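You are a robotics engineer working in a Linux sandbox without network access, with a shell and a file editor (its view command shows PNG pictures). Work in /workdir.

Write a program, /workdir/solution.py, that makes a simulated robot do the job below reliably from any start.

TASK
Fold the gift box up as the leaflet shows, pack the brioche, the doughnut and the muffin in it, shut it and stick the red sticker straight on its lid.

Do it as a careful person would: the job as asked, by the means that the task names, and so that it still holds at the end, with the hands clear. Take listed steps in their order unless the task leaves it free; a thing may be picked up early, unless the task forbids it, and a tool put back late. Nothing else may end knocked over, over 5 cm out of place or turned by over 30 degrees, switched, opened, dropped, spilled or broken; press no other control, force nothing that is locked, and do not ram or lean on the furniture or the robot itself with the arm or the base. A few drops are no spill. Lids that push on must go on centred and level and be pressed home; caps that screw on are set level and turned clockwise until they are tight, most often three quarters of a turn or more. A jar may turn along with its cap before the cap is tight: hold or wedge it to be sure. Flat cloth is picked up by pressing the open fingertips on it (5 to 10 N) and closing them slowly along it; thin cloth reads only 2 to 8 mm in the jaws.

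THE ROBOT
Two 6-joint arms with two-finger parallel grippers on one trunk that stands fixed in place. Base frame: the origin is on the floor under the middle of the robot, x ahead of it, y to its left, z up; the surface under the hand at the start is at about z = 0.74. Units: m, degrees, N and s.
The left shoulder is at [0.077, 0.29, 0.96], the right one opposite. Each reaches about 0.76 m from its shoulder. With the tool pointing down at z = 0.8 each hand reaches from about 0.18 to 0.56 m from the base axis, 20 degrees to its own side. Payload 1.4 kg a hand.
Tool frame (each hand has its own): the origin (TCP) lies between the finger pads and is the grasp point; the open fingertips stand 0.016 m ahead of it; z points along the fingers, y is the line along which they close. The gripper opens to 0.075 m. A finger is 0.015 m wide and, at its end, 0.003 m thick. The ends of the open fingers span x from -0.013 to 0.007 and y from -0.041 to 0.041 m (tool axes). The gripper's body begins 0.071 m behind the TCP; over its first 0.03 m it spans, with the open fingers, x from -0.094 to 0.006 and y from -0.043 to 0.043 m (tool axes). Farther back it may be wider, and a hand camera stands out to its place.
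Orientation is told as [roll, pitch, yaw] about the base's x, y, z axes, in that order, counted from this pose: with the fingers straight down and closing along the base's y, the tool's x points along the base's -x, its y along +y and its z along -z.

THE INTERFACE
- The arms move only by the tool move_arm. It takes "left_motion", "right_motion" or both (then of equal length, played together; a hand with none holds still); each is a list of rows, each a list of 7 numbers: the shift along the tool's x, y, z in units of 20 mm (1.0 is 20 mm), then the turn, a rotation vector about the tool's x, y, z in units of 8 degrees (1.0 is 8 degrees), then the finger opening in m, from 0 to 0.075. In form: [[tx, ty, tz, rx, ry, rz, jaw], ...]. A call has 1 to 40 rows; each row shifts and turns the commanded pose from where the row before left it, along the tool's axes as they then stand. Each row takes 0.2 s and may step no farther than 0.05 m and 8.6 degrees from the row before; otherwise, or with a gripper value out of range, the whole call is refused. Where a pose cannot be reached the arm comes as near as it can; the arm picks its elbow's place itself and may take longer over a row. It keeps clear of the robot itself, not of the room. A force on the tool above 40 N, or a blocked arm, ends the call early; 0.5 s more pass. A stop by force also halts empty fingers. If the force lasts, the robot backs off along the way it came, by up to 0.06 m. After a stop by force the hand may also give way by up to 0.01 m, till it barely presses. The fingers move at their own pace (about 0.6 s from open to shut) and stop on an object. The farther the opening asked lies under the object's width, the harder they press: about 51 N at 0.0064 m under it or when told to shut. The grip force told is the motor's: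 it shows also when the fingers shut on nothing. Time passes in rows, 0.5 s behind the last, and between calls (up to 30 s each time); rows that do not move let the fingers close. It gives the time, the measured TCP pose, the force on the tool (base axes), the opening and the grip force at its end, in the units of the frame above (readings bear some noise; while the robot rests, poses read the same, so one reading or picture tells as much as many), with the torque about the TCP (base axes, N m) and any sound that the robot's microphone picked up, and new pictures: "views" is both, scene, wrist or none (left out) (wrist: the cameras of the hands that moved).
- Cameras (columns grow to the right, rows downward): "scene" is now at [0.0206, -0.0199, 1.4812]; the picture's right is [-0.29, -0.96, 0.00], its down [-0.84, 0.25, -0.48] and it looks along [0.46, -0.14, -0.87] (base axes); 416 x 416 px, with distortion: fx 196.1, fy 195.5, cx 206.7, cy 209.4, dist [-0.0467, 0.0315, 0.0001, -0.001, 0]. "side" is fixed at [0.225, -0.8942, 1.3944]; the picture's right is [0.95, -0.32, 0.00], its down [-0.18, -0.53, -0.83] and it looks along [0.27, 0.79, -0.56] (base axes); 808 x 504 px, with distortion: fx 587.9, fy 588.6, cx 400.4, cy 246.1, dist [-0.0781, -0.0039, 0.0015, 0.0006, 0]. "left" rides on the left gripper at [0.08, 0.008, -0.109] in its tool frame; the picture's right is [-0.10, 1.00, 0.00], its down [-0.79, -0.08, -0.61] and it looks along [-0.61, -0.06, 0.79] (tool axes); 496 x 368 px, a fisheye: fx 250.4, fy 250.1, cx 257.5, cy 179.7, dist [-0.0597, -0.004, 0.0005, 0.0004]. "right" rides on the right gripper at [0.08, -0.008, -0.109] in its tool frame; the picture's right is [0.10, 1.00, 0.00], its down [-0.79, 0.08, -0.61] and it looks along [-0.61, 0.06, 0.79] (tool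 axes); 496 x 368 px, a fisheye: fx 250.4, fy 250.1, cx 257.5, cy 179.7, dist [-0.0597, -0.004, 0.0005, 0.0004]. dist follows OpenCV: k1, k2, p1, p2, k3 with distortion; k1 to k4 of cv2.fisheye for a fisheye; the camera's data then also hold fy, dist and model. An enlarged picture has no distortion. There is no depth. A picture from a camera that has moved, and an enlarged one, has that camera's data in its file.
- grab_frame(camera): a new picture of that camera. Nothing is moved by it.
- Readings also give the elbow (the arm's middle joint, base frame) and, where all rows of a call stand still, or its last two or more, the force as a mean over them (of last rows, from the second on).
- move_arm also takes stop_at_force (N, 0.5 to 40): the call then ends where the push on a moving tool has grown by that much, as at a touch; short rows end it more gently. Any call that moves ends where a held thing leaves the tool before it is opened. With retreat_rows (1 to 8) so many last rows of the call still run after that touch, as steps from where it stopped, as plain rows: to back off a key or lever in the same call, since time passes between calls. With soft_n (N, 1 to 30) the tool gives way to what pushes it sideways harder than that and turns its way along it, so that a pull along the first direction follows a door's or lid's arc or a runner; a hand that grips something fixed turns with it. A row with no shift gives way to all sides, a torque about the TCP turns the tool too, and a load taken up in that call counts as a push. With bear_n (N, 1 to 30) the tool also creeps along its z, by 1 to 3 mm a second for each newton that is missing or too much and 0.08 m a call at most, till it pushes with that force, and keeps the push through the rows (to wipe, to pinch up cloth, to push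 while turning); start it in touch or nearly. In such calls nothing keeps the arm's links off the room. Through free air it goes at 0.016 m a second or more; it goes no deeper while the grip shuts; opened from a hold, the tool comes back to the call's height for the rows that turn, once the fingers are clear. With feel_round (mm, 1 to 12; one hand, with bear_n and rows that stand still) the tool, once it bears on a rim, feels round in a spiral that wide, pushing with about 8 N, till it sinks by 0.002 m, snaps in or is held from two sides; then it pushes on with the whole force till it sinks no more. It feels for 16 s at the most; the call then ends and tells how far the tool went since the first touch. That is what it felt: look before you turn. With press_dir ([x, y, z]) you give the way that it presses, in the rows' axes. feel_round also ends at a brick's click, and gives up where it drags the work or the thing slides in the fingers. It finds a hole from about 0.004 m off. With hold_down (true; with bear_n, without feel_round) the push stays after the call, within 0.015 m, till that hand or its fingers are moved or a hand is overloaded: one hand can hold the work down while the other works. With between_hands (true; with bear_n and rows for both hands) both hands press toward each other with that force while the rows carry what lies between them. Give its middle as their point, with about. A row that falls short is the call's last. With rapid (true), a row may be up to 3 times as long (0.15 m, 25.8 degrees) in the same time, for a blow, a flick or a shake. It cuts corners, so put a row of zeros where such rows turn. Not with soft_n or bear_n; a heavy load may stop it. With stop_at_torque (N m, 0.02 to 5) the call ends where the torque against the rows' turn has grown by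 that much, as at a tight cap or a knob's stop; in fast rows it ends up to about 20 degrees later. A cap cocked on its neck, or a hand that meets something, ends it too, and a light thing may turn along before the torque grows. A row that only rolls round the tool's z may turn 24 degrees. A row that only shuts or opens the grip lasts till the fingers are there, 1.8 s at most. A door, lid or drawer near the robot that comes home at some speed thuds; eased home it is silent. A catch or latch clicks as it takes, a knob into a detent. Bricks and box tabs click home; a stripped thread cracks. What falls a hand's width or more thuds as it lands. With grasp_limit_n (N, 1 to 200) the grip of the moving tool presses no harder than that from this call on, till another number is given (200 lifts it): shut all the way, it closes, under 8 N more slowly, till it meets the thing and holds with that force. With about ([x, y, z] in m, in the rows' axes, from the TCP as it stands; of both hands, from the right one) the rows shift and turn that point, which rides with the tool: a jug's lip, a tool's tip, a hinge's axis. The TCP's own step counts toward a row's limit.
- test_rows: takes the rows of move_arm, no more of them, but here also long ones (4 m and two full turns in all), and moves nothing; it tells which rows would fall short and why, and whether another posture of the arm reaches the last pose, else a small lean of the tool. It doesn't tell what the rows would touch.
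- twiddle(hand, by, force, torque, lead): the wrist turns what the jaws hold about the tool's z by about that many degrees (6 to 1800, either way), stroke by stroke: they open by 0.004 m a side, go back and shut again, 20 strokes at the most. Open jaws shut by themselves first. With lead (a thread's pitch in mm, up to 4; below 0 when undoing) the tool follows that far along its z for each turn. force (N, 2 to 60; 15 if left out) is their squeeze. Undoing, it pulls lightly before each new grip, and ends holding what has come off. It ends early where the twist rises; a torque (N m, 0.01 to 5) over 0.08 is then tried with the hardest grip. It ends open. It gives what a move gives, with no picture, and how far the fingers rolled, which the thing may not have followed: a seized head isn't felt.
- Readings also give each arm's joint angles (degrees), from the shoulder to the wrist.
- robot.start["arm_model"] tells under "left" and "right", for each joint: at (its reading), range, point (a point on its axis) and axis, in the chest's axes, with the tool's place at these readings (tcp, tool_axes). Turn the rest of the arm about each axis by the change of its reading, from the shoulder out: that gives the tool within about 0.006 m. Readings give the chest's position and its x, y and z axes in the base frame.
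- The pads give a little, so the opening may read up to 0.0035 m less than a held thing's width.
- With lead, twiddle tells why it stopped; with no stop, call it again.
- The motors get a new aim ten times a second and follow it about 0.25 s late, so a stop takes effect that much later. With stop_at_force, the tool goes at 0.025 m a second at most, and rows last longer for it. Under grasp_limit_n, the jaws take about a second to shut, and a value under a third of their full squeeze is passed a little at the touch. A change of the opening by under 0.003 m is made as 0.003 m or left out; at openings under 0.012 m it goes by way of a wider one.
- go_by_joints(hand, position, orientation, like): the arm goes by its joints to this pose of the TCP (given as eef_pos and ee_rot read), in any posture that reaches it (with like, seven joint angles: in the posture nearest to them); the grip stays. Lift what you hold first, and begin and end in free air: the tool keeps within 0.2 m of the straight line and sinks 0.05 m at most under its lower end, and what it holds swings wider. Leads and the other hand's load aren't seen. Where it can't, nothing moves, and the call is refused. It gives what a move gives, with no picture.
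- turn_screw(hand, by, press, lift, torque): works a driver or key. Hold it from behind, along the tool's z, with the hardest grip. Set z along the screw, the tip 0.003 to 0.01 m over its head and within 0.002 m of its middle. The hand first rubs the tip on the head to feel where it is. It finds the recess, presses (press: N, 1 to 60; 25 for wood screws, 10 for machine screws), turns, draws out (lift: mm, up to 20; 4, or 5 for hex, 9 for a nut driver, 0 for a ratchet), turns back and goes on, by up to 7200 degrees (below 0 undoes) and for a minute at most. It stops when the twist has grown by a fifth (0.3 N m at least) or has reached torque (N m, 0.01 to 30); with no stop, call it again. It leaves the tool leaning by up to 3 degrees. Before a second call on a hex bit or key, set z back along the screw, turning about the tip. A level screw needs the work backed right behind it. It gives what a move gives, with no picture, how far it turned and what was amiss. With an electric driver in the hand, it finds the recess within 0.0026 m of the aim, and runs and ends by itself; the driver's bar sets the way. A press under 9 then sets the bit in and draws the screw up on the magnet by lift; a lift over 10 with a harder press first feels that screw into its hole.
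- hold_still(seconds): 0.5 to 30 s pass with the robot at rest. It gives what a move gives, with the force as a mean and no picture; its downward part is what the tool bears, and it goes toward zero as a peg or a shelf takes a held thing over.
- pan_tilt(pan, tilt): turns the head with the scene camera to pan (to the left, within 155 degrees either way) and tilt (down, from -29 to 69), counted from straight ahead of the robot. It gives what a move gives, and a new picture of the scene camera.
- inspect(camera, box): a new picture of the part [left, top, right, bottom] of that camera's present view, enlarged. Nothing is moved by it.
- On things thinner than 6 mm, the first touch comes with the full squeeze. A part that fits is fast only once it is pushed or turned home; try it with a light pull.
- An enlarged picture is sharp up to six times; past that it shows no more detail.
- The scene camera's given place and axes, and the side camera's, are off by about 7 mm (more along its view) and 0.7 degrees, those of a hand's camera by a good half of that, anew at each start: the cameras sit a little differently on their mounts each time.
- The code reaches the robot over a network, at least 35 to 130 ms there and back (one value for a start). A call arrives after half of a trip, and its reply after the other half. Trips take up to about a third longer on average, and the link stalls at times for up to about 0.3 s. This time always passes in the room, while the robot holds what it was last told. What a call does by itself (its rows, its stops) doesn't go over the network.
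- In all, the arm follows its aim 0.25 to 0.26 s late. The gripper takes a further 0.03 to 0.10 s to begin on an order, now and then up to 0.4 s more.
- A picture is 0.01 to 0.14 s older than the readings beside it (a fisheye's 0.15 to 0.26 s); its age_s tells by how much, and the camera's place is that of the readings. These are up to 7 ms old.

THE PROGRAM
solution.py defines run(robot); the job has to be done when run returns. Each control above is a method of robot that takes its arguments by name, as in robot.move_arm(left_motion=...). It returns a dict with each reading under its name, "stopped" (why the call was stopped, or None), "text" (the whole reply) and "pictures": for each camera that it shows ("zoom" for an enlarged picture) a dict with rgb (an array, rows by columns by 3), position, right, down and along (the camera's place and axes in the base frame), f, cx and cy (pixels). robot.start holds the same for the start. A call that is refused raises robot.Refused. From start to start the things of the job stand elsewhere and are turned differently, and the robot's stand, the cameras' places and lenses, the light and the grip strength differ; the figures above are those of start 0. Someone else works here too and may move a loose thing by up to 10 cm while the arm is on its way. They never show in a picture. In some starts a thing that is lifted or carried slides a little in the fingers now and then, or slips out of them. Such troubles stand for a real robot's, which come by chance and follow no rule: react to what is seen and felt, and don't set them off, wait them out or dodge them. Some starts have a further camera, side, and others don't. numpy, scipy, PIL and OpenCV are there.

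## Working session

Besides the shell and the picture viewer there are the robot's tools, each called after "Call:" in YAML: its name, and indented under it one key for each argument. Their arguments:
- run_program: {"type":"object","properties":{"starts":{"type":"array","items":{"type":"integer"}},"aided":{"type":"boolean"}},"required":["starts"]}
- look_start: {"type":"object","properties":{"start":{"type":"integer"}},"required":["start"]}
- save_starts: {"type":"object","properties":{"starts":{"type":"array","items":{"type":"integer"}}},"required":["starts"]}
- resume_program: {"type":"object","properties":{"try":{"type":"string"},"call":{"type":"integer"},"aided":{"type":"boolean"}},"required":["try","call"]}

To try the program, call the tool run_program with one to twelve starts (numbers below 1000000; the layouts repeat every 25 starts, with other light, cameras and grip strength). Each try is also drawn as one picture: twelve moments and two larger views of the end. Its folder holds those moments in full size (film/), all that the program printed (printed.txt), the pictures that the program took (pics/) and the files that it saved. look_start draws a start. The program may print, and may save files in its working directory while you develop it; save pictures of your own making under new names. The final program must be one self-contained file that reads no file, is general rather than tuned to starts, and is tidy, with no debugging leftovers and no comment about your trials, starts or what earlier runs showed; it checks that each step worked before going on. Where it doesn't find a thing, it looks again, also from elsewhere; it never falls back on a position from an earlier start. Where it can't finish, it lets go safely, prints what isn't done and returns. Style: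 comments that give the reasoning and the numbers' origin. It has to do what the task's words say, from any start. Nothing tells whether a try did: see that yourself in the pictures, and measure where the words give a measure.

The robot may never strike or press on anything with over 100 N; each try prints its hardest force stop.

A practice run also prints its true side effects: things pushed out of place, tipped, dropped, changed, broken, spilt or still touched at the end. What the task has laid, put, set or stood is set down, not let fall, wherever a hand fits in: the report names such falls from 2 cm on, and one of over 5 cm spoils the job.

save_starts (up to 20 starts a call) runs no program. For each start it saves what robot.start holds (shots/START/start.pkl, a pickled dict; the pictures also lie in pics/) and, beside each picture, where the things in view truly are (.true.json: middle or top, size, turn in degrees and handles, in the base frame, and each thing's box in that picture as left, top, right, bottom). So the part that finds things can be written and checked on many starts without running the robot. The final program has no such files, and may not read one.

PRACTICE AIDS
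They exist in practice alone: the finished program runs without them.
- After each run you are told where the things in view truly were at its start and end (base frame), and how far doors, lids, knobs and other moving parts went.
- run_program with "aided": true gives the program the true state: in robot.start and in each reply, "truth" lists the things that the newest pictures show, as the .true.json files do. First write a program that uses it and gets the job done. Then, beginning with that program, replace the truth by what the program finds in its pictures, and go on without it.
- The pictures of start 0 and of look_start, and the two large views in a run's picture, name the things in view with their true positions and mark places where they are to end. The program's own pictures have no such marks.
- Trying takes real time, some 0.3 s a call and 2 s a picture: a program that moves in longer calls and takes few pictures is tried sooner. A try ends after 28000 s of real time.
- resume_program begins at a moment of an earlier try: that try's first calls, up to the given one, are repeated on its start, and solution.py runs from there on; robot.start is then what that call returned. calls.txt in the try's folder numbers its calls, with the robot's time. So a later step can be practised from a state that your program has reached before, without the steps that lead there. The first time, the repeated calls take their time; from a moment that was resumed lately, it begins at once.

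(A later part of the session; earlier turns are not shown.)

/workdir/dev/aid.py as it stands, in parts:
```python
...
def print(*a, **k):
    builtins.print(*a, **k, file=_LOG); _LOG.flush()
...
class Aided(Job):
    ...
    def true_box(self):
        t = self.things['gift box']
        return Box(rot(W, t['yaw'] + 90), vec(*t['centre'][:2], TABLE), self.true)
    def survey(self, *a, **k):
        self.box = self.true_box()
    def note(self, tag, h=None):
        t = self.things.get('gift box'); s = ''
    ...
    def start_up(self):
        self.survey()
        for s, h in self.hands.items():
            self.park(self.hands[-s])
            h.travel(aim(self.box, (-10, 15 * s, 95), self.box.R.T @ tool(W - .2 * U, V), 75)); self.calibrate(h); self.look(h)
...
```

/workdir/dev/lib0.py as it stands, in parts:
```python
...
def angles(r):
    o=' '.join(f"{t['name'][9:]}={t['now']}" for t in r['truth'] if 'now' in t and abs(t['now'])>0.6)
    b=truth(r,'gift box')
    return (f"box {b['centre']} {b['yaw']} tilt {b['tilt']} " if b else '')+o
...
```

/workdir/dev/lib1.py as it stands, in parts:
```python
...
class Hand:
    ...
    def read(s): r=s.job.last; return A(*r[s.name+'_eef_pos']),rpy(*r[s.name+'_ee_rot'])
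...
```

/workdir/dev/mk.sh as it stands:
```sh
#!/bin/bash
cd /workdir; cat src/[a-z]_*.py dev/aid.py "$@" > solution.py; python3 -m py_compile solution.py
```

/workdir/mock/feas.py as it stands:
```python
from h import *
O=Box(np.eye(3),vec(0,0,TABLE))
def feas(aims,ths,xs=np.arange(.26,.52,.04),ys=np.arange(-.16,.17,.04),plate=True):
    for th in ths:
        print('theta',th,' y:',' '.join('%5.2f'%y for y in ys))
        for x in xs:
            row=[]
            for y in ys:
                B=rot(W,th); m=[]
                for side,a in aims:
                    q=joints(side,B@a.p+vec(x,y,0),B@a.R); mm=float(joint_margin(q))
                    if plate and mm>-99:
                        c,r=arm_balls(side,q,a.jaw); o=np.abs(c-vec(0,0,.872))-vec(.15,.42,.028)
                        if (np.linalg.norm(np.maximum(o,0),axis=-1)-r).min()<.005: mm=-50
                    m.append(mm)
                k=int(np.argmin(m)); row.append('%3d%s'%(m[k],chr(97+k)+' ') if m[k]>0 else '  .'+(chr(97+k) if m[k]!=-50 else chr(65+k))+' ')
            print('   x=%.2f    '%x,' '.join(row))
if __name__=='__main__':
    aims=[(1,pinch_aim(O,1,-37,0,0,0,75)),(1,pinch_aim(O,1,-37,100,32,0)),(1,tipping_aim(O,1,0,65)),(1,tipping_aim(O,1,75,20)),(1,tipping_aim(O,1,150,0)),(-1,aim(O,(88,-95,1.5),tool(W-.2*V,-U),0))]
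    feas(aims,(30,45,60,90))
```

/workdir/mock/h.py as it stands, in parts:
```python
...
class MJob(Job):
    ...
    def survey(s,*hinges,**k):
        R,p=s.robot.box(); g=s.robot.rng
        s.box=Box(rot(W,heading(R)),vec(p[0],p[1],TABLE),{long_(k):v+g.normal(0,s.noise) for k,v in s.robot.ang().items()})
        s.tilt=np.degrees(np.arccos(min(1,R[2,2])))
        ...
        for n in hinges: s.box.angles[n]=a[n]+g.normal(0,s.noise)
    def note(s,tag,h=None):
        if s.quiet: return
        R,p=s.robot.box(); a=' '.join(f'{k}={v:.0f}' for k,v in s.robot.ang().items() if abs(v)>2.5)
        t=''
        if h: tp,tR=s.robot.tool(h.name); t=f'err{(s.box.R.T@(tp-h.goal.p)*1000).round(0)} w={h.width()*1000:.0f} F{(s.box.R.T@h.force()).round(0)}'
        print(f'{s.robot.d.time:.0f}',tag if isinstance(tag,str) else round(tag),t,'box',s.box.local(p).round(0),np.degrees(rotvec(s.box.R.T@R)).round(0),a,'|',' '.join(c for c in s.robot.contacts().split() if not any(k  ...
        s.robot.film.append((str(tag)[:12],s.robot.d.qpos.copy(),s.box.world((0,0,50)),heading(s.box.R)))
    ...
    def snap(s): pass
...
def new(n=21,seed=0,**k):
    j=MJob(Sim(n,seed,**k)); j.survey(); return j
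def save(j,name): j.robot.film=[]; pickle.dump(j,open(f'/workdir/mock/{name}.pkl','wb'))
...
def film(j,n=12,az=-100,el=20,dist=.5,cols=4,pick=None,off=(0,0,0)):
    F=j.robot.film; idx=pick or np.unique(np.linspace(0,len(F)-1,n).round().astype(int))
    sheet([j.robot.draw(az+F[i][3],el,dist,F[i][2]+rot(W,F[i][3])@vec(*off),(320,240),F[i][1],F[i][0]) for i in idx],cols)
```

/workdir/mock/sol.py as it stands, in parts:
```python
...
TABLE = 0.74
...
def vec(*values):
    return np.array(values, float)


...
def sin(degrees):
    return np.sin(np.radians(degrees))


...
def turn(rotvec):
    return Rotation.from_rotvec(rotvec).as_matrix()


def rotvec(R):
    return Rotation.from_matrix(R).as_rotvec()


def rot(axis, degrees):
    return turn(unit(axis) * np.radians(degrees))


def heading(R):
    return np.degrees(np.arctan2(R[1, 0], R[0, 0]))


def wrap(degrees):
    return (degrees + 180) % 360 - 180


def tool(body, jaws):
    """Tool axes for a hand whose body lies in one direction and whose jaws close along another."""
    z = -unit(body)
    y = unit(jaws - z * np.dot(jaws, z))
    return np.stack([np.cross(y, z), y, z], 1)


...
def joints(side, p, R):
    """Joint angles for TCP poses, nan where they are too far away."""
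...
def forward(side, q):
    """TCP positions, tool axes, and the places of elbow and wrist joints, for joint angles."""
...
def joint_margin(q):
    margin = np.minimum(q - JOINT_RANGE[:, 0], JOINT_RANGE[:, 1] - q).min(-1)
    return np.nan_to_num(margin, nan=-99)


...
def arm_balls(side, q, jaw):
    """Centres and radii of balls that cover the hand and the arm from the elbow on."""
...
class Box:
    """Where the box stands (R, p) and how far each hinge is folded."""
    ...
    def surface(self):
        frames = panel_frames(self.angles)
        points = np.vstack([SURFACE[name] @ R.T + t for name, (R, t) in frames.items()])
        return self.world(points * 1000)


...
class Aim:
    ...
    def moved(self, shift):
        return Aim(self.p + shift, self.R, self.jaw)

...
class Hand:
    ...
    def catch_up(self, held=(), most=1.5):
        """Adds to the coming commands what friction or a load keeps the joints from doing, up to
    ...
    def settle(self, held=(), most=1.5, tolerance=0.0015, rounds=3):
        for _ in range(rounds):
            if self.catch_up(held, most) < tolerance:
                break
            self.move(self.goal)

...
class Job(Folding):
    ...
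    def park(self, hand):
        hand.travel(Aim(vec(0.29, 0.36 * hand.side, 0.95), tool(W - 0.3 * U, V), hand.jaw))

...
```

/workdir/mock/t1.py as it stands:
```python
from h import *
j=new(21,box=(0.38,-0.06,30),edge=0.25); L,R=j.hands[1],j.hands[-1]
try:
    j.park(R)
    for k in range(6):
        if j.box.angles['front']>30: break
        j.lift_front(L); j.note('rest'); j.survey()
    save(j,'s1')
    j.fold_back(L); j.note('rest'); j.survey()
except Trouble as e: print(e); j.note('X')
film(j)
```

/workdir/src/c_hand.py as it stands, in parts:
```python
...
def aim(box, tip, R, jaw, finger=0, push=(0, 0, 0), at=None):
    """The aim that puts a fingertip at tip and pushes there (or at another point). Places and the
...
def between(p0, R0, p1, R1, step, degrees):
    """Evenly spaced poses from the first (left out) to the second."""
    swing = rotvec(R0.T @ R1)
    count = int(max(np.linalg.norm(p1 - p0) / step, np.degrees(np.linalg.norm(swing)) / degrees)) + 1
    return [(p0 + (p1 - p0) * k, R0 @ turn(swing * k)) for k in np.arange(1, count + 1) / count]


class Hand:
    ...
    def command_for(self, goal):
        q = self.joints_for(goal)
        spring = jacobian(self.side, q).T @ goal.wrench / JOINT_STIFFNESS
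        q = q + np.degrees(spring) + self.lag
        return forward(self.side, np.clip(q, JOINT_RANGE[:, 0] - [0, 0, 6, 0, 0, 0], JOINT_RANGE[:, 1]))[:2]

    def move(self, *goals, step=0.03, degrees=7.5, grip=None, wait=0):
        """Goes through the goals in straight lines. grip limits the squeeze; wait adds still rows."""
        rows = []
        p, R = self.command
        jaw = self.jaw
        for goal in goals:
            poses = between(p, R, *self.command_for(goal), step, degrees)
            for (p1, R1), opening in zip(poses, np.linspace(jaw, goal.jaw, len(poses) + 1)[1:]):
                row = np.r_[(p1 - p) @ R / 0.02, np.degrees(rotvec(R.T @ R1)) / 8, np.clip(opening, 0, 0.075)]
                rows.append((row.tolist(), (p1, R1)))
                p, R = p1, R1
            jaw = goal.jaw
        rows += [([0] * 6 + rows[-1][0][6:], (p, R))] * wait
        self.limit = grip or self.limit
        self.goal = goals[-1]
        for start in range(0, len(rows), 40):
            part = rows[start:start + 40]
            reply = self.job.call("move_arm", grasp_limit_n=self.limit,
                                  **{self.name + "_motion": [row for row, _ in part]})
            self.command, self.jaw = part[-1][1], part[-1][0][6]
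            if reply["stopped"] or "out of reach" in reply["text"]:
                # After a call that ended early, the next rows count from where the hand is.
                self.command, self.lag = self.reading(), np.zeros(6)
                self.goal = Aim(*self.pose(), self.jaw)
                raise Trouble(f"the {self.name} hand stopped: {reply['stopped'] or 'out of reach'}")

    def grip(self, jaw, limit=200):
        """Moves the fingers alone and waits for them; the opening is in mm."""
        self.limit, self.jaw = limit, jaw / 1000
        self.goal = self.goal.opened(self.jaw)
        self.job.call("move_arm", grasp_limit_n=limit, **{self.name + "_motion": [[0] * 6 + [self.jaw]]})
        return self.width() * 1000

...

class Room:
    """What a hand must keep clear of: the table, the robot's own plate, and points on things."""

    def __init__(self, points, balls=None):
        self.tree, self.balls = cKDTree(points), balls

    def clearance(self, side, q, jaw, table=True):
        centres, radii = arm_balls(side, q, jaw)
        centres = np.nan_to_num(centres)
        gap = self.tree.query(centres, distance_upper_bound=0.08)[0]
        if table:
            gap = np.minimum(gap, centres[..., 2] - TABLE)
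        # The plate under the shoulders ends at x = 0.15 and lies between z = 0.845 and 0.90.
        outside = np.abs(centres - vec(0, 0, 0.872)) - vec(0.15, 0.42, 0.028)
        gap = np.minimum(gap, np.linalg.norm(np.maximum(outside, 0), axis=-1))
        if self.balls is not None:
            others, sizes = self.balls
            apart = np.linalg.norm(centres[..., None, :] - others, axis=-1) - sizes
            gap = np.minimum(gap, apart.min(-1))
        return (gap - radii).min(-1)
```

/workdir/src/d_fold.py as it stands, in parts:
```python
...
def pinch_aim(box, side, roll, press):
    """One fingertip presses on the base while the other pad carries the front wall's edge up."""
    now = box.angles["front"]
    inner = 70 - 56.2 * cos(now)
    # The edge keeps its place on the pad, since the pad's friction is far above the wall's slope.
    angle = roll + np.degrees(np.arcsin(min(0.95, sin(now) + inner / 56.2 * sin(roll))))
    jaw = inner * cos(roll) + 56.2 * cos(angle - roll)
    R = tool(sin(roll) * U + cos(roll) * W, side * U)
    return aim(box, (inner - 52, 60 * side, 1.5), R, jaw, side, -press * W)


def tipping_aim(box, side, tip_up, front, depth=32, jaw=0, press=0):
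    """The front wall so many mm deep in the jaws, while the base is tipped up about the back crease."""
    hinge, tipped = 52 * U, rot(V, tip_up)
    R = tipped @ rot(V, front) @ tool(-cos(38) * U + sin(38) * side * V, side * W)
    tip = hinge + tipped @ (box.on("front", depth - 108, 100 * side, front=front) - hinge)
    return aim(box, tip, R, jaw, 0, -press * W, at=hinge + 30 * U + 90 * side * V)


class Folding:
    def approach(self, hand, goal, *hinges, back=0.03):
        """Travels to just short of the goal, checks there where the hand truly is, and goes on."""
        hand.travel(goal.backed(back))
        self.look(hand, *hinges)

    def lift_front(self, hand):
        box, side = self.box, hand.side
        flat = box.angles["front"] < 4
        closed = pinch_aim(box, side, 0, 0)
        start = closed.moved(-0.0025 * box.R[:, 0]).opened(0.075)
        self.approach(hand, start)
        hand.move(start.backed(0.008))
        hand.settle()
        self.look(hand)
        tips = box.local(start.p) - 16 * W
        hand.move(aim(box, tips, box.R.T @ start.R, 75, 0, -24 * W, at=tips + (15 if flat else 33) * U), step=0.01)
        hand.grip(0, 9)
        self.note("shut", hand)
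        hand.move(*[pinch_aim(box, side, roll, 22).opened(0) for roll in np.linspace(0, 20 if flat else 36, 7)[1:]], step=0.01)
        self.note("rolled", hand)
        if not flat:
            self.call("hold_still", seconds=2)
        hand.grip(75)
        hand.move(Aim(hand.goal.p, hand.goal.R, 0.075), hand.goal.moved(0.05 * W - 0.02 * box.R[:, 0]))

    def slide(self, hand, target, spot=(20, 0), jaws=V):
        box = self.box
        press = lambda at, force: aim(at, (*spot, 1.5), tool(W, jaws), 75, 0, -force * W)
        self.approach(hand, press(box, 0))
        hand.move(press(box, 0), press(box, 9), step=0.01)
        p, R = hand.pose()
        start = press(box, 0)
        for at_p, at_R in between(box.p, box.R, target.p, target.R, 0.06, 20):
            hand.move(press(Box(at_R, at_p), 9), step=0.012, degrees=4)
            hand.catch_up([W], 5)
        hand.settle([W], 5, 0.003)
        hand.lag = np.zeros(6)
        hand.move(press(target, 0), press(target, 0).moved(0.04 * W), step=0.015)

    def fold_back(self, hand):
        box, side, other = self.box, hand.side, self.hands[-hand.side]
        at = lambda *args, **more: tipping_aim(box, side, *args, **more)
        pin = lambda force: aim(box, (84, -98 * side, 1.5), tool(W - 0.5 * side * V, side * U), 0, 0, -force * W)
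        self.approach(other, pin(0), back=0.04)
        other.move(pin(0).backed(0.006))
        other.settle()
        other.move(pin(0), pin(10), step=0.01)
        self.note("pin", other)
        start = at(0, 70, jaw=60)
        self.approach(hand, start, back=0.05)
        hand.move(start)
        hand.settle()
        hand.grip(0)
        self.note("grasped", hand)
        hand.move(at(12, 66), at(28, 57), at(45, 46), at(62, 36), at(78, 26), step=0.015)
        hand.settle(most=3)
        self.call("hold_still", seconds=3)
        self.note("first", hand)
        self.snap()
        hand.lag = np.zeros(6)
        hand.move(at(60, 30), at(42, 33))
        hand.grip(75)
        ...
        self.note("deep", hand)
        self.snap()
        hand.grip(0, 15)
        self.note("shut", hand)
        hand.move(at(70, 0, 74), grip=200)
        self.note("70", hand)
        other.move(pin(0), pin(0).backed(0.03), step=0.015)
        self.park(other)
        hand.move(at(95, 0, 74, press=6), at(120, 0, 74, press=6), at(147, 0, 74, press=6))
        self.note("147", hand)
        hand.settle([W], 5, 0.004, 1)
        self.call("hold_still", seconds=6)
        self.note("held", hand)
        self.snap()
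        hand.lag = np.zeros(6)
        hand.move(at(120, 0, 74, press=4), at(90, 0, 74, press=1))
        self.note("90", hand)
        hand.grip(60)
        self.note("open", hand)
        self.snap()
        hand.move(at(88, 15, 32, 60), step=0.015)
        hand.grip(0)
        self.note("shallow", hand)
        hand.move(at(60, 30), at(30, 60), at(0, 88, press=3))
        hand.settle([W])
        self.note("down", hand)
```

```bash
cd /workdir && cat > src/c_station.py <<'E'


# ---------------------------------------------------------------- where on the table to work

ORIGIN = Box(np.eye(3), vec(0, 0, TABLE))


def ease(side, goal, R, p):
    """For boxes at many places: the margin in degrees with which a hand reaches an aim that is
    given for a box at the origin. A millimetre to the robot's plate counts as a degree."""
    q = joints(side, p + R @ (goal.p - ORIGIN.p), R @ goal.R)
    margin = joint_margin(q)
    reached = margin > -8
    centres, radii = arm_balls(side, q[reached], goal.jaw)
    margin[reached] = np.minimum(margin[reached], (plate_gap(centres) - radii).min(-1) * 1000)
    return margin


def find_station(box, aims, outline, things, edge, turns=np.arange(-90, 91, 7.5)):
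    """The place for the box, not far from where it is, at which the hands reach all the aims
    with ease while the outline (mm, box's axes) is clear of things and the base is on the table.
    Returns the place and its cost."""
    x, y, angle = (a.ravel() for a in np.meshgrid(np.arange(0.27, 0.52, 0.01), np.arange(-0.2, 0.201, 0.015), turns))
    R = np.concatenate([turn(np.outer(np.radians(angle), W)), box.R[None]])
    p = np.vstack([np.c_[x, y, x * 0 + TABLE], box.p])
    margin = np.full(len(p), 18.0)
    for side, goal in aims:
        good = margin > -8
        margin[good] = np.minimum(margin[good], ease(side, goal, R[good], p[good]))
    R, p, margin = R[margin > -8], p[margin > -8], margin[margin > -8]
    if not len(p):
        return box, np.inf
    corners = p[:, None] + np.einsum("nij,kj->nki", R, [(u, v, 0) for u in (-0.052, 0.052) for v in (-0.116, 0.116)])
    overhang = np.maximum(edge + 0.01 - corners[..., 0].min(1), 0)
    gap = cKDTree(things[:, :2]).query((p[:, None] + np.einsum("nij,kj->nki", R, outline / 1000))[..., :2])[0].min(1)
    way = np.linalg.norm(p - box.p, axis=1) + 0.15 * np.linalg.norm(rotvec(R @ box.R.T), axis=1)
    cost = (18 - margin)**2 / 20 + (np.maximum(0.03 - gap, 0) * 1000)**2 / 30 + overhang * 400 + way * 15 + (way > 0)
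    best = np.argmin(cost)
    return Box(R[best], p[best], box.angles), cost[best]
E
python3 - <<'E'
s=open('/workdir/src/c_hand.py').read()
s=s.replace('''        # The plate under the shoulders ends at x = 0.15 and lies between z = 0.845 and 0.90.
        outside = np.abs(centres - vec(0, 0, 0.872)) - vec(0.15, 0.42, 0.028)
        gap = np.minimum(gap, np.linalg.norm(np.maximum(outside, 0), axis=-1))
''','''        gap = np.minimum(gap, plate_gap(centres))
''')
s=s.replace('''class Room:''','''def plate_gap(points):
    """The plate under the shoulders ends at x = 0.15 and lies between z = 0.845 and 0.90."""
    outside = np.abs(points - vec(0, 0, 0.872)) - vec(0.15, 0.42, 0.028)
    return np.linalg.norm(np.maximum(outside, 0), axis=-1)


class Room:''')
open('/workdir/src/c_hand.py','w').write(s)
s=open('/workdir/src/d_fold.py').read()
s=s.replace('''class Folding:''','''def pin_aim(box, side, force):
    """Shut fingers press the end of the back wall on the table, leaning out of the front wall's way."""
    return aim(box, (84, 98 * side, 1.5), tool(W + 0.5 * side * V, -side * U), 0, 0, -force * W)


class Folding:''')
s=s.replace('''lambda force: aim(box, (84, -98 * side, 1.5), tool(W - 0.5 * side * V, side * U), 0, 0, -force * W)''','lambda force: pin_aim(box, -side, force)')
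a=s.index('        hand.move(at(95, 0, 74, press=6)')
s=s[:a]+'''        hand.move(at(88, 0, 74))
        lying = Box(rot(V, 90), vec(0.052, 0, 0.052), {"back": 90})
        aims = [(side, tipping_aim(ORIGIN, side, k, 0, 74)) for k in (88, 150)]
        self.carry(hand, self.station(aims, lying.surface() * 1000)[0], lambda box: tipping_aim(box, side, 88, 0, 74), 0.006)
        self.note("carried", hand)
        box = self.box
'''+s[a:]
s=s.replace('''        hand.move(at(88, 15, 32, 60), step=0.015)
        hand.grip(0)
        self.note("shallow", hand)
''','''        hand.move(at(88, 15, 32, 60), step=0.015)
        hand.grip(0)
        self.note("shallow", hand)
        aims = [(side, tipping_aim(ORIGIN, side, k, 88 - k)) for k in (88, 0)]
        self.carry(hand, self.station(aims, lying.surface() * 1000)[0], lambda box: tipping_aim(box, side, 88, 15), 0.0)
        box = self.box
''')
s=s.replace('''    def lift_front(''','''    def station(self, aims, outline):
        return find_station(self.box, aims, outline[::7], self.obstacles(), self.edge)

    def carry(self, hand, target, hold, lift):
        """Takes the held box to another place; hold gives the hand's aim for a box at any place."""
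        places = [(self.box.p, self.box.R)] + between(self.box.p, self.box.R, target.p, target.R, 0.02, 5)
        if np.allclose(target.p, self.box.p) and np.allclose(target.R, self.box.R):
            return
        hand.move(*[hold(Box(R, p + lift * W)) for p, R in places], hold(target))
        self.box = Box(target.R, target.p, self.box.angles)
        print("carried to", target.p * 1000, heading(target.R))

    def lift_front(''')
open('/workdir/src/d_fold.py','w').write(s)
s=open('/workdir/mock/h.py').read()
s=s.replace("    nc=90;","""    edge=property(lambda s:s.robot.edge)
    def obstacles(s):
        c,yaw=s.robot.feeder; g=np.mgrid[-.06:.061:.015,-.06:.061:.015,0:.076:.025].reshape(3,-1).T@rot(W,yaw).T+vec(*c,TABLE)
        P=[s.robot.d.body(n).xpos+vec(x,y,z) for n in('brioche','doughnut','muffin') for x,y in((.024,0),(-.024,0),(0,.024),(0,-.024)) for z in(-.01,.018)]
        return np.vstack([g,P,[(s.edge+.46+z*.55,y,TABLE+z) for y in np.arange(-.4,.4,.015) for z in np.arange(0,.25,.02)]])
    nc=90;""")
open('/workdir/mock/h.py','w').write(s)
E
cd mock; sed -i 's/box=(0.38,-0.06,30),edge=0.25/box=(0.38,-0.05,8),edge=0.2/' t1.py; time python3 t1.py | tail -n +10 | cut -c1-200
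```

```text
real	0m8.359s
user	0m8.218s
sys	0m0.107s
```

```bash
cd /workdir/mock; python3 t1.py | cut -c1-200
```

```text
10 shut err[-0.  2. -1.] w=68 F[-1.  1. 25.] box [-1. -0. -0.] [-0. -0.  0.]  | base|Lfp0:24
11 rolled err[-3.  1.  0.] w=66 F[-6.  7. 24.] box [-1. -0. -0.] [-0. -0.  0.] front=25 | base|Lfp0:24
14 rest  box [ 2. -1. -0.] [ 0. -0. -0.] front=8 | base|Lfp0:27
20 shut err[-1.  5. -1.] w=66 F[ 2. -2. 26.] box [-1. -0. -0.] [-0. -0.  0.] front=8 | base|Lfp0:25 Lfm0|table:12
23 rolled err[-7.  3. -2.] w=53 F[-11.  11.  23.] box [ 4. -1. -0.] [-0. -0. -0.] front=46 | base|Lfp0:28 front|Lfp0:10
the left hand stopped: out of reach
28 X  box [ 5. -1. -0.] [-0. -0. -0.] front=23 | base|Lfp0:25 front|Lfp0:11 leaflet|tuck:0
```

```bash
cd /workdir && python3 - <<'E'
s=open('/workdir/src/d_fold.py').read()
s=s.replace('''        hand.move(Aim(hand.goal.p, hand.goal.R, 0.075), hand.goal.moved(0.05 * W - 0.02 * box.R[:, 0]))
''','''        hand.move(hand.goal.moved(0.004 * W), start.moved(0.05 * W + 0.005 * box.R[:, 0]))
''')
open('/workdir/src/d_fold.py','w').write(s)
E
cd mock;  time python3 t1.py | tail -n +6 | cut -c1-200
```

```text
the left hand stopped: out of reach
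28 X  box [ 5. -1. -0.] [-0. -0. -0.] front=23 | base|Lfp0:25 front|Lfp0:11 leaflet|tuck:0
real	0m8.048s
user	0m7.971s
sys	0m0.068s
```

```bash
cd /workdir && sed -i 's/raise Trouble(f"the {self.name} hand stopped: {reply\[.stopped.\] or .out of reach.}")/raise Trouble(f"the {self.name} hand stopped: {reply['"'"'stopped'"'"'] or reply['"'"'text'"'"'][:150]}")/' src/c_hand.py && grep -n "hand stopped" src/c_hand.py && cd mock && sed -i "s/except Trouble as e: print(e)/except Trouble as e: import traceback; print(traceback.format_exc()[-700:])/" t1.py && python3 t1.py | tail -n +6 | cut -c1-200
```

```text
129:                raise Trouble(f"the {self.name} hand stopped: {reply['stopped'] or reply['text'][:150]}")
Traceback (most recent call last):
  File "/workdir/mock/t1.py", line 7, in <module>
    j.lift_front(L); j.note('rest'); j.survey()
    ~~~~~~~~~~~~^^^
  File "/workdir/mock/sol.py", line 752, in lift_front
    hand.move(hand.goal.moved(0.004 * W), start.moved(0.05 * W + 0.005 * box.R[:, 0]))
    ~~~~~~~~~^^^^^^^^^^^^^^^^^^^^^^^^^^^^^^^^^^^^^^^^^^^^^^^^^^^^^^^^^^^^^^^^^^^^^^^^^
  File "/workdir/mock/sol.py", line 557, in move
    raise Trouble(f"the {self.name} hand stopped: {reply['stopped'] or reply['text'][:150]}")
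sol.Trouble: the left hand stopped: left hand out of reach, row 3 [ 43.  74.  42.  88.  64. -46.]

28 X  box [ 5. -1. -0.] [-0. -0. -0.] front=23 | base|Lfp0:25 front|Lfp0:11 leaflet|tuck:0
```

```bash
cd /workdir && python3 - <<'E'
s=open('/workdir/src/c_hand.py').read()
s=s.replace('''        q = q + np.degrees(spring) + self.lag
        return forward(self.side, np.clip(q, JOINT_RANGE[:, 0] - [0, 0, 6, 0, 0, 0], JOINT_RANGE[:, 1]))[:2]
''','''        return self.within_range(q + np.degrees(spring) + self.lag)

    def within_range(self, q):
        return forward(self.side, np.clip(q, JOINT_RANGE[:, 0] - [0, 0, 6, 0, 0, 0], JOINT_RANGE[:, 1]))[:2]
''')
s=s.replace('''            poses = between(p, R, *self.command_for(goal), step, degrees)
''','''            poses = []
            for pose in between(p, R, *self.command_for(goal), step, degrees):
                q = joints(self.side, *pose)
                pose = self.within_range(q) if -50 < joint_margin(q) < 0 else pose
                poses += between(*(poses or [(p, R)])[-1], *pose, 0.049, 8.5)
''')
open('/workdir/src/c_hand.py','w').write(s)
E
cd mock;  time python3 t1.py | tail -n +9 | cut -c1-200
```

```text
    ~~~~~~~~~~~~^^^
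  File "/workdir/mock/sol.py", line 758, in lift_front
    hand.move(hand.goal.moved(0.004 * W), start.moved(0.05 * W + 0.005 * box.R[:, 0]))
    ~~~~~~~~~^^^^^^^^^^^^^^^^^^^^^^^^^^^^^^^^^^^^^^^^^^^^^^^^^^^^^^^^^^^^^^^^^^^^^^^^^
  File "/workdir/mock/sol.py", line 563, in move
    raise Trouble(f"the {self.name} hand stopped: {reply['stopped'] or reply['text'][:150]}")
sol.Trouble: the left hand stopped: left hand out of reach, row 3 [ 43.  74.  42.  88.  64. -46.]

28 X  box [ 5. -1. -0.] [-0. -0. -0.] front=23 | base|Lfp0:25 front|Lfp0:11 leaflet|tuck:0
real	0m7.785s
user	0m7.702s
sys	0m0.064s
```

```bash
cd /workdir/mock; python3 -c "
from h import *
j=new(21); print(j.robot.arms['left'].lim.T); print([ (x['range']) for x in j.robot.start['arm_model']['left']['joints']] if 'joints' in j.robot.start['arm_model']['left'] else j.robot.start['arm_model']['left'].keys())
"
```

```text
[[-148.  -88.    2.  -88.    2. -118.]
 [ 173.  118.  175.   88.  178.  118.]]
dict_keys(['at', 'range', 'point', 'axis', 'slides', 'tcp', 'tool_axes'])
```

```bash
cd /workdir && sed -i 's/JOINT_RANGE\[:, 0\] - \[0, 0, 6, 0, 0, 0\], JOINT_RANGE\[:, 1\]))/JOINT_RANGE[:, 0] + [1, 1, -6, 1, 1, 1], JOINT_RANGE[:, 1] - 1))/; s/if -50 < joint_margin(q) < 0 else pose/if -50 < joint_margin(q) < 1 else pose/' src/c_hand.py; cd mock;  time python3 t1.py | tail -n +9 | cut -c1-200
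```

```text
    hand.move(*[pinch_aim(box, side, roll, 22).opened(0) for roll in np.linspace(0, 20 if flat else 36, 7)[1:]], step=0.01)
    ~~~~~~~~~^^^^^^^^^^^^^^^^^^^^^^^^^^^^^^^^^^^^^^^^^^^^^^^^^^^^^^^^^^^^^^^^^^^^^^^^^^^^^^^^^^^^^^^^^^^^^^^^^^^^^^^^^^^^^^
  File "/workdir/mock/sol.py", line 542, in move
    for pose in between(p, R, *self.command_for(goal), step, degrees):
                               ~~~~~~~~~~~~~~~~^^^^^^
  File "/workdir/mock/sol.py", line 528, in command_for
    q = self.joints_for(goal)
  File "/workdir/mock/sol.py", line 524, in joints_for
    raise Trouble(f"the {self.name} hand cannot reach")
sol.Trouble: the left hand cannot reach

34 X  box [ 0.  0. -0.] [-0. -0. -0.] front=24 | 
real	0m9.974s
user	0m9.915s
sys	0m0.060s
```

```bash
cd /workdir && python3 - <<'E'
s=open('/workdir/src/d_fold.py').read()
s=s.replace("(inner - 52, 60 * side, 1.5)","(inner - 52, 35 * side, 1.5)").replace("20 if flat else 36, 7","20 if flat else 30, 7")
s=s.replace('''def pin_aim(''','''def scoop_aim(box, side, front, under, jaw):
    """The outer finger's pad at the front wall's edge, its tip so many mm farther down."""
    R = box.R.T @ tipping_aim(box, side, 0, 70).R
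    tip = box.on("front", -108, 100 * side, front=front) - under * vec(-cos(70), 0, sin(70))
    return aim(box, tip, R, jaw, -side)


def pin_aim(''')
a=s.index("        start = at(0, 70, jaw=60)"); b=s.index('        self.note("grasped", hand)')
s=s[:a]+'''        now = box.angles["front"]
        start = scoop_aim(box, side, now, min(56 * sin(now) - 6, 22), 50).moved(-0.008 * box.R[:, 0])
        self.approach(hand, start, back=0.04)
        hand.move(start)
        hand.settle()
        self.note("scoop", hand)
        hand.move(*[scoop_aim(box, side, now + (70 - now) * k, min(56 * sin(now) - 6, 22) * (1 - k) + 34 * k, 50 - 20 * k)
                    for k in np.linspace(0, 1, 6)], at(0, 70, jaw=14), step=0.01)
        hand.settle()
        self.note("scooped", hand)
        hand.grip(0)
'''+s[b:]
open('/workdir/src/d_fold.py','w').write(s)
E
cd mock; cat > f2.py <<'E'
from feas import *
aims=[(1,pinch_aim(O,1,30,0)),(1,scoop_aim(O,1,20,13,50)),(1,tipping_aim(O,1,78,26)),(1,tipping_aim(O,1,55,0,74,75)),(-1,pin_aim(O,-1,0))]
feas(aims,(-8,0,8,15,22),xs=np.arange(.32,.46,.03),ys=np.arange(-.16,.05,.04))
E
python3 f2.py; sed -i "s/>30: break/>17: break/" t1.py;  python3 t1.py | tail -n +5 | cut -c1-200
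```

```text
theta -8  y: -0.16 -0.12 -0.08 -0.04  0.00  0.04
   x=0.32       .a    .a    5a   12e    5e    .e 
   x=0.35       .a    .a    .a    6a    6e    .e 
   x=0.38       .a    .a    .a    .a    6a    0e 
   x=0.41       .a    .a    .a    .a    .a    2e 
   x=0.44       .a    .a    .a    .a    .a    .c 
theta 0  y: -0.16 -0.12 -0.08 -0.04  0.00  0.04
   x=0.32       .a    .a    .B    .B    .B    .B 
   x=0.35       .a    .a    0a   10a   10b    6b 
   x=0.38       .a    .a    .a    2a    9a    9e 
   x=0.41       .a    .a    .a    .a    1a    8a 
   x=0.44       .a    .a    .a    .a    .a    .a 
theta 8  y: -0.16 -0.12 -0.08 -0.04  0.00  0.04
   x=0.32       .a    .B    .B    .B    .B    .B 
   x=0.35       .a    .a    6a   15a    9b    3b 
   x=0.38       .a    .a    .a    6a   13a    9b 
   x=0.41       .a    .a    .a    .a    5a   11a 
   x=0.44       .a    .a    .a    .a    .a    2a 
theta 15  y: -0.16 -0.12 -0.08 -0.04  0.00  0.04
   x=0.32       .a    .B    .B    .B    .B    .B 
   x=0.35       .a    .a    .B    .B    .B    .B 
   x=0.38       .a    .a    .a   11a   14b    8b 
   x=0.41       .a    .a    .a    .a    9a   13b 
   x=0.44       .a    .a    .a    .a    .a    .e 
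theta 22  y: -0.16 -0.12 -0.08 -0.04  0.00  0.04
   x=0.32       .a    .B    .B    .B    .B    .B 
   x=0.35       .a    .a    .B    .B    .B    .B 
   x=0.38       .a    .a    6a   16a   16b    9b 
   x=0.41       .a    .a    .a    6a    5e    .e 
   x=0.44       .a    .a    .a    .a    .e    .e 
24 rolled err[-6.  3. -1.] w=55 F[-9. 11. 23.] box [ 1. -0. -0.] [ 0. -0. -0.] front=42 | base|Lfp0:28
29 rest  box [ 4. -0. -0.] [-0. -0. -0.] front=20 | base|Lfp0:25 front|Lfp0:12 leaflet|tuck:0
36 pin err[ 1. -2.  3.] w=-2 F[ 2. -2. 13.] box [-0.  0.  0.] [0. 0. 0.] front=20 | back|Rfp0:7 back|Rfm0:6 leaflet|tuck:0
41 scoop err[-0. -2.  0.] w=50 F[-1.  5.  4.] box [0. 0. 0.] [0. 0. 0.] front=20 | back|Rfp0:7 back|Rfm0:6
45 scooped err[-0.  2. -2.] w=15 F[0. 5. 8.] box [14.  8. -0.] [ 0. -0. -6.] front=40 | back|Rfm0:9 back|Rfp0:7 leaflet|tuck:1
46 grasped err[  6. -12.  10.] w=1 F[-2.  5.  9.] box [11.  1. -0.] [-0.  0. -1.] front=67 lid=5 tuck=3 | back|Rfm0:16 back|Rfp0:2 leaflet|tuck:1
55 first err[ 2. -5.  7.] w=1 F[-1. -1.  4.] box [48.  9. 49.] [ 0. 68. -1.] front=36 back=68 lid=8 tuck=4 | back|Rfm0:16 innerR|Rbody:4 back|Rfp0:2 leaflet|tuck:2
58 open err[ 2. -3.  1.] w=75 F[ 5. -2. -1.] box [22.  9. 27.] [ 0. 30. -1.] front=35 back=30 lid=7 tuck=3 | back|Rfm0:13 leaflet|tuck:1
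59 deep err[ 0. -2.  0.] w=75 F[2. 0. 4.] box [22.  9. 27.] [ 0. 30. -1.] front=35 back=30 lid=7 tuck=3 | back|Rfm0:12 leaflet|tuck:0
61 shut err[-3. -1. -3.] w=4 F[0. 0. 3.] box [30. 10. 36.] [ 1. 44. -1.] front=14 back=43 lid=7 tuck=4 | back|Rfm0:13 front|Lfp3:2 leaflet|tuck:1 front|Lfp2:0
62 70 err[ 7. -2.  8.] w=2 F[-6.  5.  5.] box [47.  9. 48.] [ 1. 65. -1.] back=64 lid=8 tuck=4 | back|Rfm0:12 leaflet|tuck:1 front|Lfp3:1 front|Lfp2:0
carried to [360. -50. 740.] 29.999999999999996
70 carried err[ 13. -18.  14.] w=2 F[ 4. -4.  5.] box [66. -9. 61.] [-1. 82. -3.] back=80 lid=3 outerL=3 wingL=3 | back|Rfm0:12 bearL|outerL:2 leaflet|tuck:1 innerR|Rbody:1
73 147 err[ 2. -9.  8.] w=1 F[-7.  1. 10.] box [86.  4. 30.] [  2. 147.  -0.] back=147 | bearL|outerL:2 leaflet|tuck:1 base|bearR:1 base|bearL:1 bearR|outerR:0
79 held err[-2. -3.  7.] w=1 F[-6.  1.  9.] box [80. 11. 30.] [  3. 147.  -1.] back=147 | base|bearL:2 base|bearR:2 bearL|outerL:1 bearR|outerR:1
81 90 err[-12.  -7.  11.] w=1 F[ 2. -1.  9.] box [33.  4. 53.] [ 2. 94. -2.] back=93 | base|bearR:1 base|bearL:1 bearL|outerL:1 bearR|outerR:1
83 open err[-3. -1.  1.] w=60 F[ 0. -0.  2.] box [33.  5. 53.] [ 1. 88. -1.] front=36 back=88 | front|Lfp3:2 front|Lfp2:0
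85 shallow err[-4. -2.  2.] w=1 F[-2.  1.  0.] box [55.  4. 53.] [ 1. 78. -0.] front=26 back=80 | 
89 down err[-2. -1.  2.] w=1 F[ 0. -2.  5.] box [-2.  4.  0.] [-0.  0. -0.] front=88 back=87 | 
89 rest  box [-2.  4.  0.] [-0.  0. -0.] front=88 back=87 | 
```

```bash
cd /workdir && python3 - <<'E'
s=open('/workdir/src/d_fold.py').read()
a=s.index("    def slide("); b=s.index("    def fold_back(")
s=s[:a]+'''    def slide(self, target):
        """Drags the flat blank towards a place, by 60 degrees at most, under two open fingertips."""
        box = self.box
        swing = wrap(heading(target.R) - heading(box.R))
        places = [(box.p, box.R)] + between(box.p, box.R, target.p, rot(W, np.clip(swing, -60, 60)) @ box.R, 0.05, 15)
        p, R = (np.array(column) for column in zip(*places))
        holds = [(side, (u, v, 1.5), rot(W, angle) @ tool(W + lean * U, V))
                 for side in (1, -1) for u, v in ((0, 0), (0, 60), (0, -60), (60, 0), (60, 60), (60, -60), (150, 0))
                 for angle in range(0, 360, 30) for lean in (0, 0.4, -0.4)]

        def merit(hold):
            side, spot, axes = hold
            # Friction under the fingers themselves needs no torque, so the middle is the better place.
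            return min(25, ease(side, aim(ORIGIN, spot, axes, 75), R, p).min()) - np.hypot(spot[0] - 40, spot[1]) / 30 - 4 * abs(axes[2, 0])

        side, spot, axes = max(holds, key=merit)
        hand, press = self.hands[side], lambda at, force: aim(at, spot, axes, 75, 0, -force * W)
        self.park(self.hands[-side])
        self.approach(hand, press(box, 0))
        hand.move(press(box, 0), press(box, 9), step=0.01)
        self.note("pressed", hand)
        for at_p, at_R in places[1:]:
            there = Box(at_R, at_p, box.angles)
            hand.move(press(there, 9), step=0.015, degrees=5)
            hand.catch_up([W], 4)
        hand.settle([W], 4, 0.004)
        self.box = there
        self.note("slid", hand)
        hand.lag = np.zeros(6)
        hand.move(press(there, 0).moved(0.04 * W), step=0.015)

    def raise_walls(self):
        def aims(side):
            return [(side, pinch_aim(ORIGIN, side, 30, 0)), (side, scoop_aim(ORIGIN, side, 20, 13, 50)),
                    (side, tipping_aim(ORIGIN, side, 78, 26)), (side, tipping_aim(ORIGIN, side, 55, 0, 74, 75)),
                    (-side, pin_aim(ORIGIN, -side, 0))]

        outline = (ORIGIN.surface() - ORIGIN.p) * 1000
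        for _ in range(5):
            (target, cost), side = min(((self.station(aims(side), outline), side) for side in (1, -1)), key=lambda x: x[0][1])
            print("station", side, target.p * 1000, heading(target.R), cost)
            if np.allclose(target.p, self.box.p):
                break
            self.slide(target)
            self.survey()
        hand = self.hands[side]
        self.park(self.hands[-side])
        for _ in range(6):
            if self.box.angles["front"] > 17:
                break
            self.lift_front(hand)
            self.note("rest")
            self.survey()
        self.fold_back(hand)
        return hand

'''+s[b:]
s=s.replace('''        hand.move(*[scoop_aim(box, side, now + (70 - now) * k, min(56 * sin(now) - 6, 22) * (1 - k) + 34 * k, 50 - 20 * k)
                    for k in np.linspace(0, 1, 6)], at(0, 70, jaw=14), step=0.01)
''','''        hand.move(*[scoop_aim(box, side, front, under, 45) for front in np.linspace(now, 70, 6)], step=0.01)
        hand.settle()
        self.note("lifted", hand)
        hand.move(scoop_aim(box, side, 70, 32, 20), at(0, 70, jaw=14), step=0.01)
''')
s=s.replace('''        start = scoop_aim(box, side, now, min(56 * sin(now) - 6, 22), 50)''','''        under = min(56 * sin(now) - 6, 22)
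        start = scoop_aim(box, side, now, under, 50)''')
open('/workdir/src/d_fold.py','w').write(s)
s=open('/workdir/dev/aid.py').read()
s=s.replace("    def note(","""    @property
    def edge(self): return self.__dict__.setdefault('_edge', self.things['brioche']['centre'][0] - .095)
    def obstacles(self):
        t = self.things['red sticker']; Y = rot(W, t['yaw'] + 90)
        g = self.__dict__.setdefault('_g', np.mgrid[-.035:.11:.015, -.06:.061:.015, 0:.076:.025].reshape(3, -1).T @ Y.T + vec(*t['centre'][:2], TABLE))
        P = [vec(*self.things[n]['centre']) + vec(x, y, z) for n in ('brioche', 'doughnut', 'muffin') if n in self.things for x, y in ((.024, 0), (-.024, 0), (0, .024), (0, -.024)) for z in (-.01, .018)]
        return np.vstack([g, P, [(self.edge + .46 + z * .55, y, TABLE + z) for y in np.arange(-.4, .4, .015) for z in np.arange(0, .25, .02)]])
    def note(""",1)
s=s.replace("""    def survey(self, *a, **k):
        self.box = self.true_box()""","""    def survey(self, *a, **k):
        if self.box is not None: self.snap()
        self.box = self.true_box()""")
open('/workdir/dev/aid.py','w').write(s)
E
cat > dev/e18.py <<'E'
def experiment(j, L, R):
    j.start_up()
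    h = j.raise_walls(); j.side(); j.snap(); j.note('end')
E
dev/mk.sh dev/e18.py; cd mock; cat > t1.py <<'E'
from h import *
import traceback
j=new(18); L,R=j.hands[1],j.hands[-1]; j.nc=60
try: h=j.raise_walls(); j.survey()
except Trouble as e: print(traceback.format_exc()[-700:]); j.note('X')
film(j); save(j,'s2')
E
time python3 t1.py | cut -c1-170
```

```text
station 1 [350. -80. 740.] 7.499999999999999 9.169804672394296
9 pressed err[-1.  2.  0.] w=75 F[ 1. -2.  9.] box [ 0. -0. -0.] [ 0.  0. -0.]  | back|Lfp0:8
12 slid err[ 1. -2.  0.] w=75 F[-4. 13.  9.] box [ -6. -32.  -0.] [-0.  0. 23.]  | back|Lfp0:18 back|Lfm0:5
station 1 [310. -80. 740.] -7.499999999999999 9.546677527662043
24 pressed err[1. 4. 0.] w=75 F[2. 1. 9.] box [ 0. -0. -0.] [0. 0. 0.]  | back|Rfm0:8 back|Lfm0:4 back|Lfp0:1
29 slid err[2. 1. 0.] w=75 F[7. 1. 8.] box [ 18. -32.  -0.] [-0.  0. 31.]  | back|Rfm0:9 base|Rfm0:9 back|Rfp0:6
station 1 [310. -80. 740.] -7.499999999999999 9.096305042465943
34 pressed err[0. 0. 0.] w=75 F[ 2.  0. 10.] box [ 0. -0. -0.] [0. 0. 0.]  | back|Rfp0:11 back|Rfm0:4 base|Rfm0:1
39 slid err[-2.  1.  0.] w=75 F[ 5. -0. 10.] box [  1. -32.  -0.] [-0.  0. 31.]  | base|Rfm0:16 back|Rfm0:8 back|Rfp0:6
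station 1 [310. -80. 740.] -7.499999999999999 8.998170533892182
45 pressed err[-0. -0.  0.] w=75 F[2. 0. 9.] box [ 0. -0. -0.] [0. 0. 0.]  | base|Rfm0:13 back|Rfm0:7
50 slid err[ 1. -3.  0.] w=75 F[4. 1. 8.] box [-11. -34.   0.] [-0.  0. 30.]  | back|Rfm0:15
station 1 [310. -80. 740.] -7.499999999999999 9.066435827265275
57 pressed err[-1. -1.  0.] w=75 F[ 2. -1.  9.] box [-0.  0. -0.] [-0.  0. -0.]  | back|Rfp0:10 back|Rfm0:2
60 slid err[-1.  1.  0.] w=75 F[-6. -2.  9.] box [  6. -20.  -0.] [-0.  0. 21.]  | back|Rfp0:13 base|Rfm0:5 back|Rfm0:3
74 shut err[ 2.  2. -1.] w=74 F[-1.  1. 25.] box [-0.  0. -0.] [-0. -0.  0.]  | base|Lfp0:23 back|Rfp0:3 base|Rfm0:2
75 rolled err[-0.  1.  0.] w=69 F[-4.  9. 24.] box [-0.  0. -0.] [-0. -0.  0.] front=26 | base|Lfp0:28
78 rest  box [ 4. -0. -0.] [ 0. -0. -0.] front=8 | base|Lfp0:26
84 shut err[ 2.  4. -1.] w=70 F[-1.  9. 26.] box [ 0. -0. -0.] [-0. -0.  0.] front=8 | base|Lfp0:25
86 rolled err[-1.  3.  0.] w=63 F[-6. 12. 24.] box [ 0. -0. -0.] [-0. -0.  0.] front=47 | base|Lfp0:23
91 rest  box [ 7.  0. -0.] [ 0. -0. -1.] front=21 | base|Lfp0:26 front|Lfp0:10
99 pin err[-1. -2.  3.] w=-2 F[ 2. -2. 13.] box [-0.  0.  0.] [0. 0. 0.] front=21 | back|Rfp0:6 back|Rfm0:5
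104 scoop err[ 19. -22.  31.] w=50 F[16.  5. 24.] box [0. 0. 0.] [0. 0. 0.] front=21 | Lbody|plate:56 Lmotor|plate:30 back|Rfp0:6 back|Rfm0:5
108 lifted err[1. 1. 2.] w=45 F[-1.  2. -2.] box [0. 0. 0.] [0. 0. 0.] front=21 | Lmotor|plate:14 back|Rfp0:6 back|Rfm0:6
110 scooped err[ 1. -0.  2.] w=14 F[ 2. -1.  4.] box [0. 0. 0.] [0. 0. 0.] front=21 | back|Rfp0:6 back|Rfm0:6
111 grasped err[1. 0. 2.] w=-2 F[ 2. -1.  4.] box [0. 0. 0.] [0. 0. 0.] front=21 | back|Rfp0:3 back|Rfm0:3
119 first err[1. 1. 1.] w=-2 F[-5.  3. -1.] box [0. 0. 0.] [0. 0. 0.] front=21 | back|Rfp0:3 back|Rfm0:3
121 open err[ 1.  0. -0.] w=75 F[ 3. -4. -0.] box [0. 0. 0.] [0. 0. 0.] front=21 | back|Rfp0:3 back|Rfm0:3
123 deep err[1. 1. 2.] w=75 F[ 1. -1.  4.] box [0. 0. 0.] [0. 0. 0.] front=21 | back|Rfp0:3 back|Rfm0:3
124 shut err[1. 1. 2.] w=-1 F[ 1. -1.  4.] box [0. 0. 0.] [0. 0. 0.] front=21 | back|Rfp0:3 back|Rfm0:3
125 70 err[-2.  5. -8.] w=-2 F[-2.  0. -4.] box [0. 0. 0.] [0. 0. 0.] front=21 | back|Rfp0:3 back|Rfm0:3
carried to [320. -95. 740.] 22.5
133 carried err[ 0.  2. -5.] w=-2 F[ 4. -4.  0.] box [ 3. -5. -0.] [-0. -0. -9.] front=21 | back|Rfp0:3 back|Rfm0:3
135 147 err[ -2.   9. -21.] w=-2 F[-9.  1.  6.] box [ 3. -5. -0.] [-0. -0. -9.] front=21 | doughnut|Lcam:5
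142 held err[  3.   8. -13.] w=-2 F[-6.  2.  9.] box [ 3. -5. -0.] [-0. -0. -9.] front=21 | doughnut|Lcam:8
144 90 err[-1.  5. -5.] w=-2 F[ 4. -4. -0.] box [ 3. -5. -0.] [-0. -0. -9.] front=21 | doughnut|Lcam:9
145 open err[-1.  5. -4.] w=60 F[ 4. -4. -0.] box [ 3. -5. -0.] [-0. -0. -9.] front=21 | 
148 shallow err[-0.  1. -3.] w=-2 F[-2.  1. -2.] box [ 3. -5. -0.] [-0. -0. -9.] front=21 | 
carried to [320. -95. 740.] 15.000000000000002
154 down err[ -7.  15. -14.] w=-2 F[ 1. -1.  4.] box [ 3. -4.  0.] [-0. -0. -2.] front=18 | fearL|Lfm0:1
real	0m57.981s
user	0m57.148s
sys	0m0.581s
```

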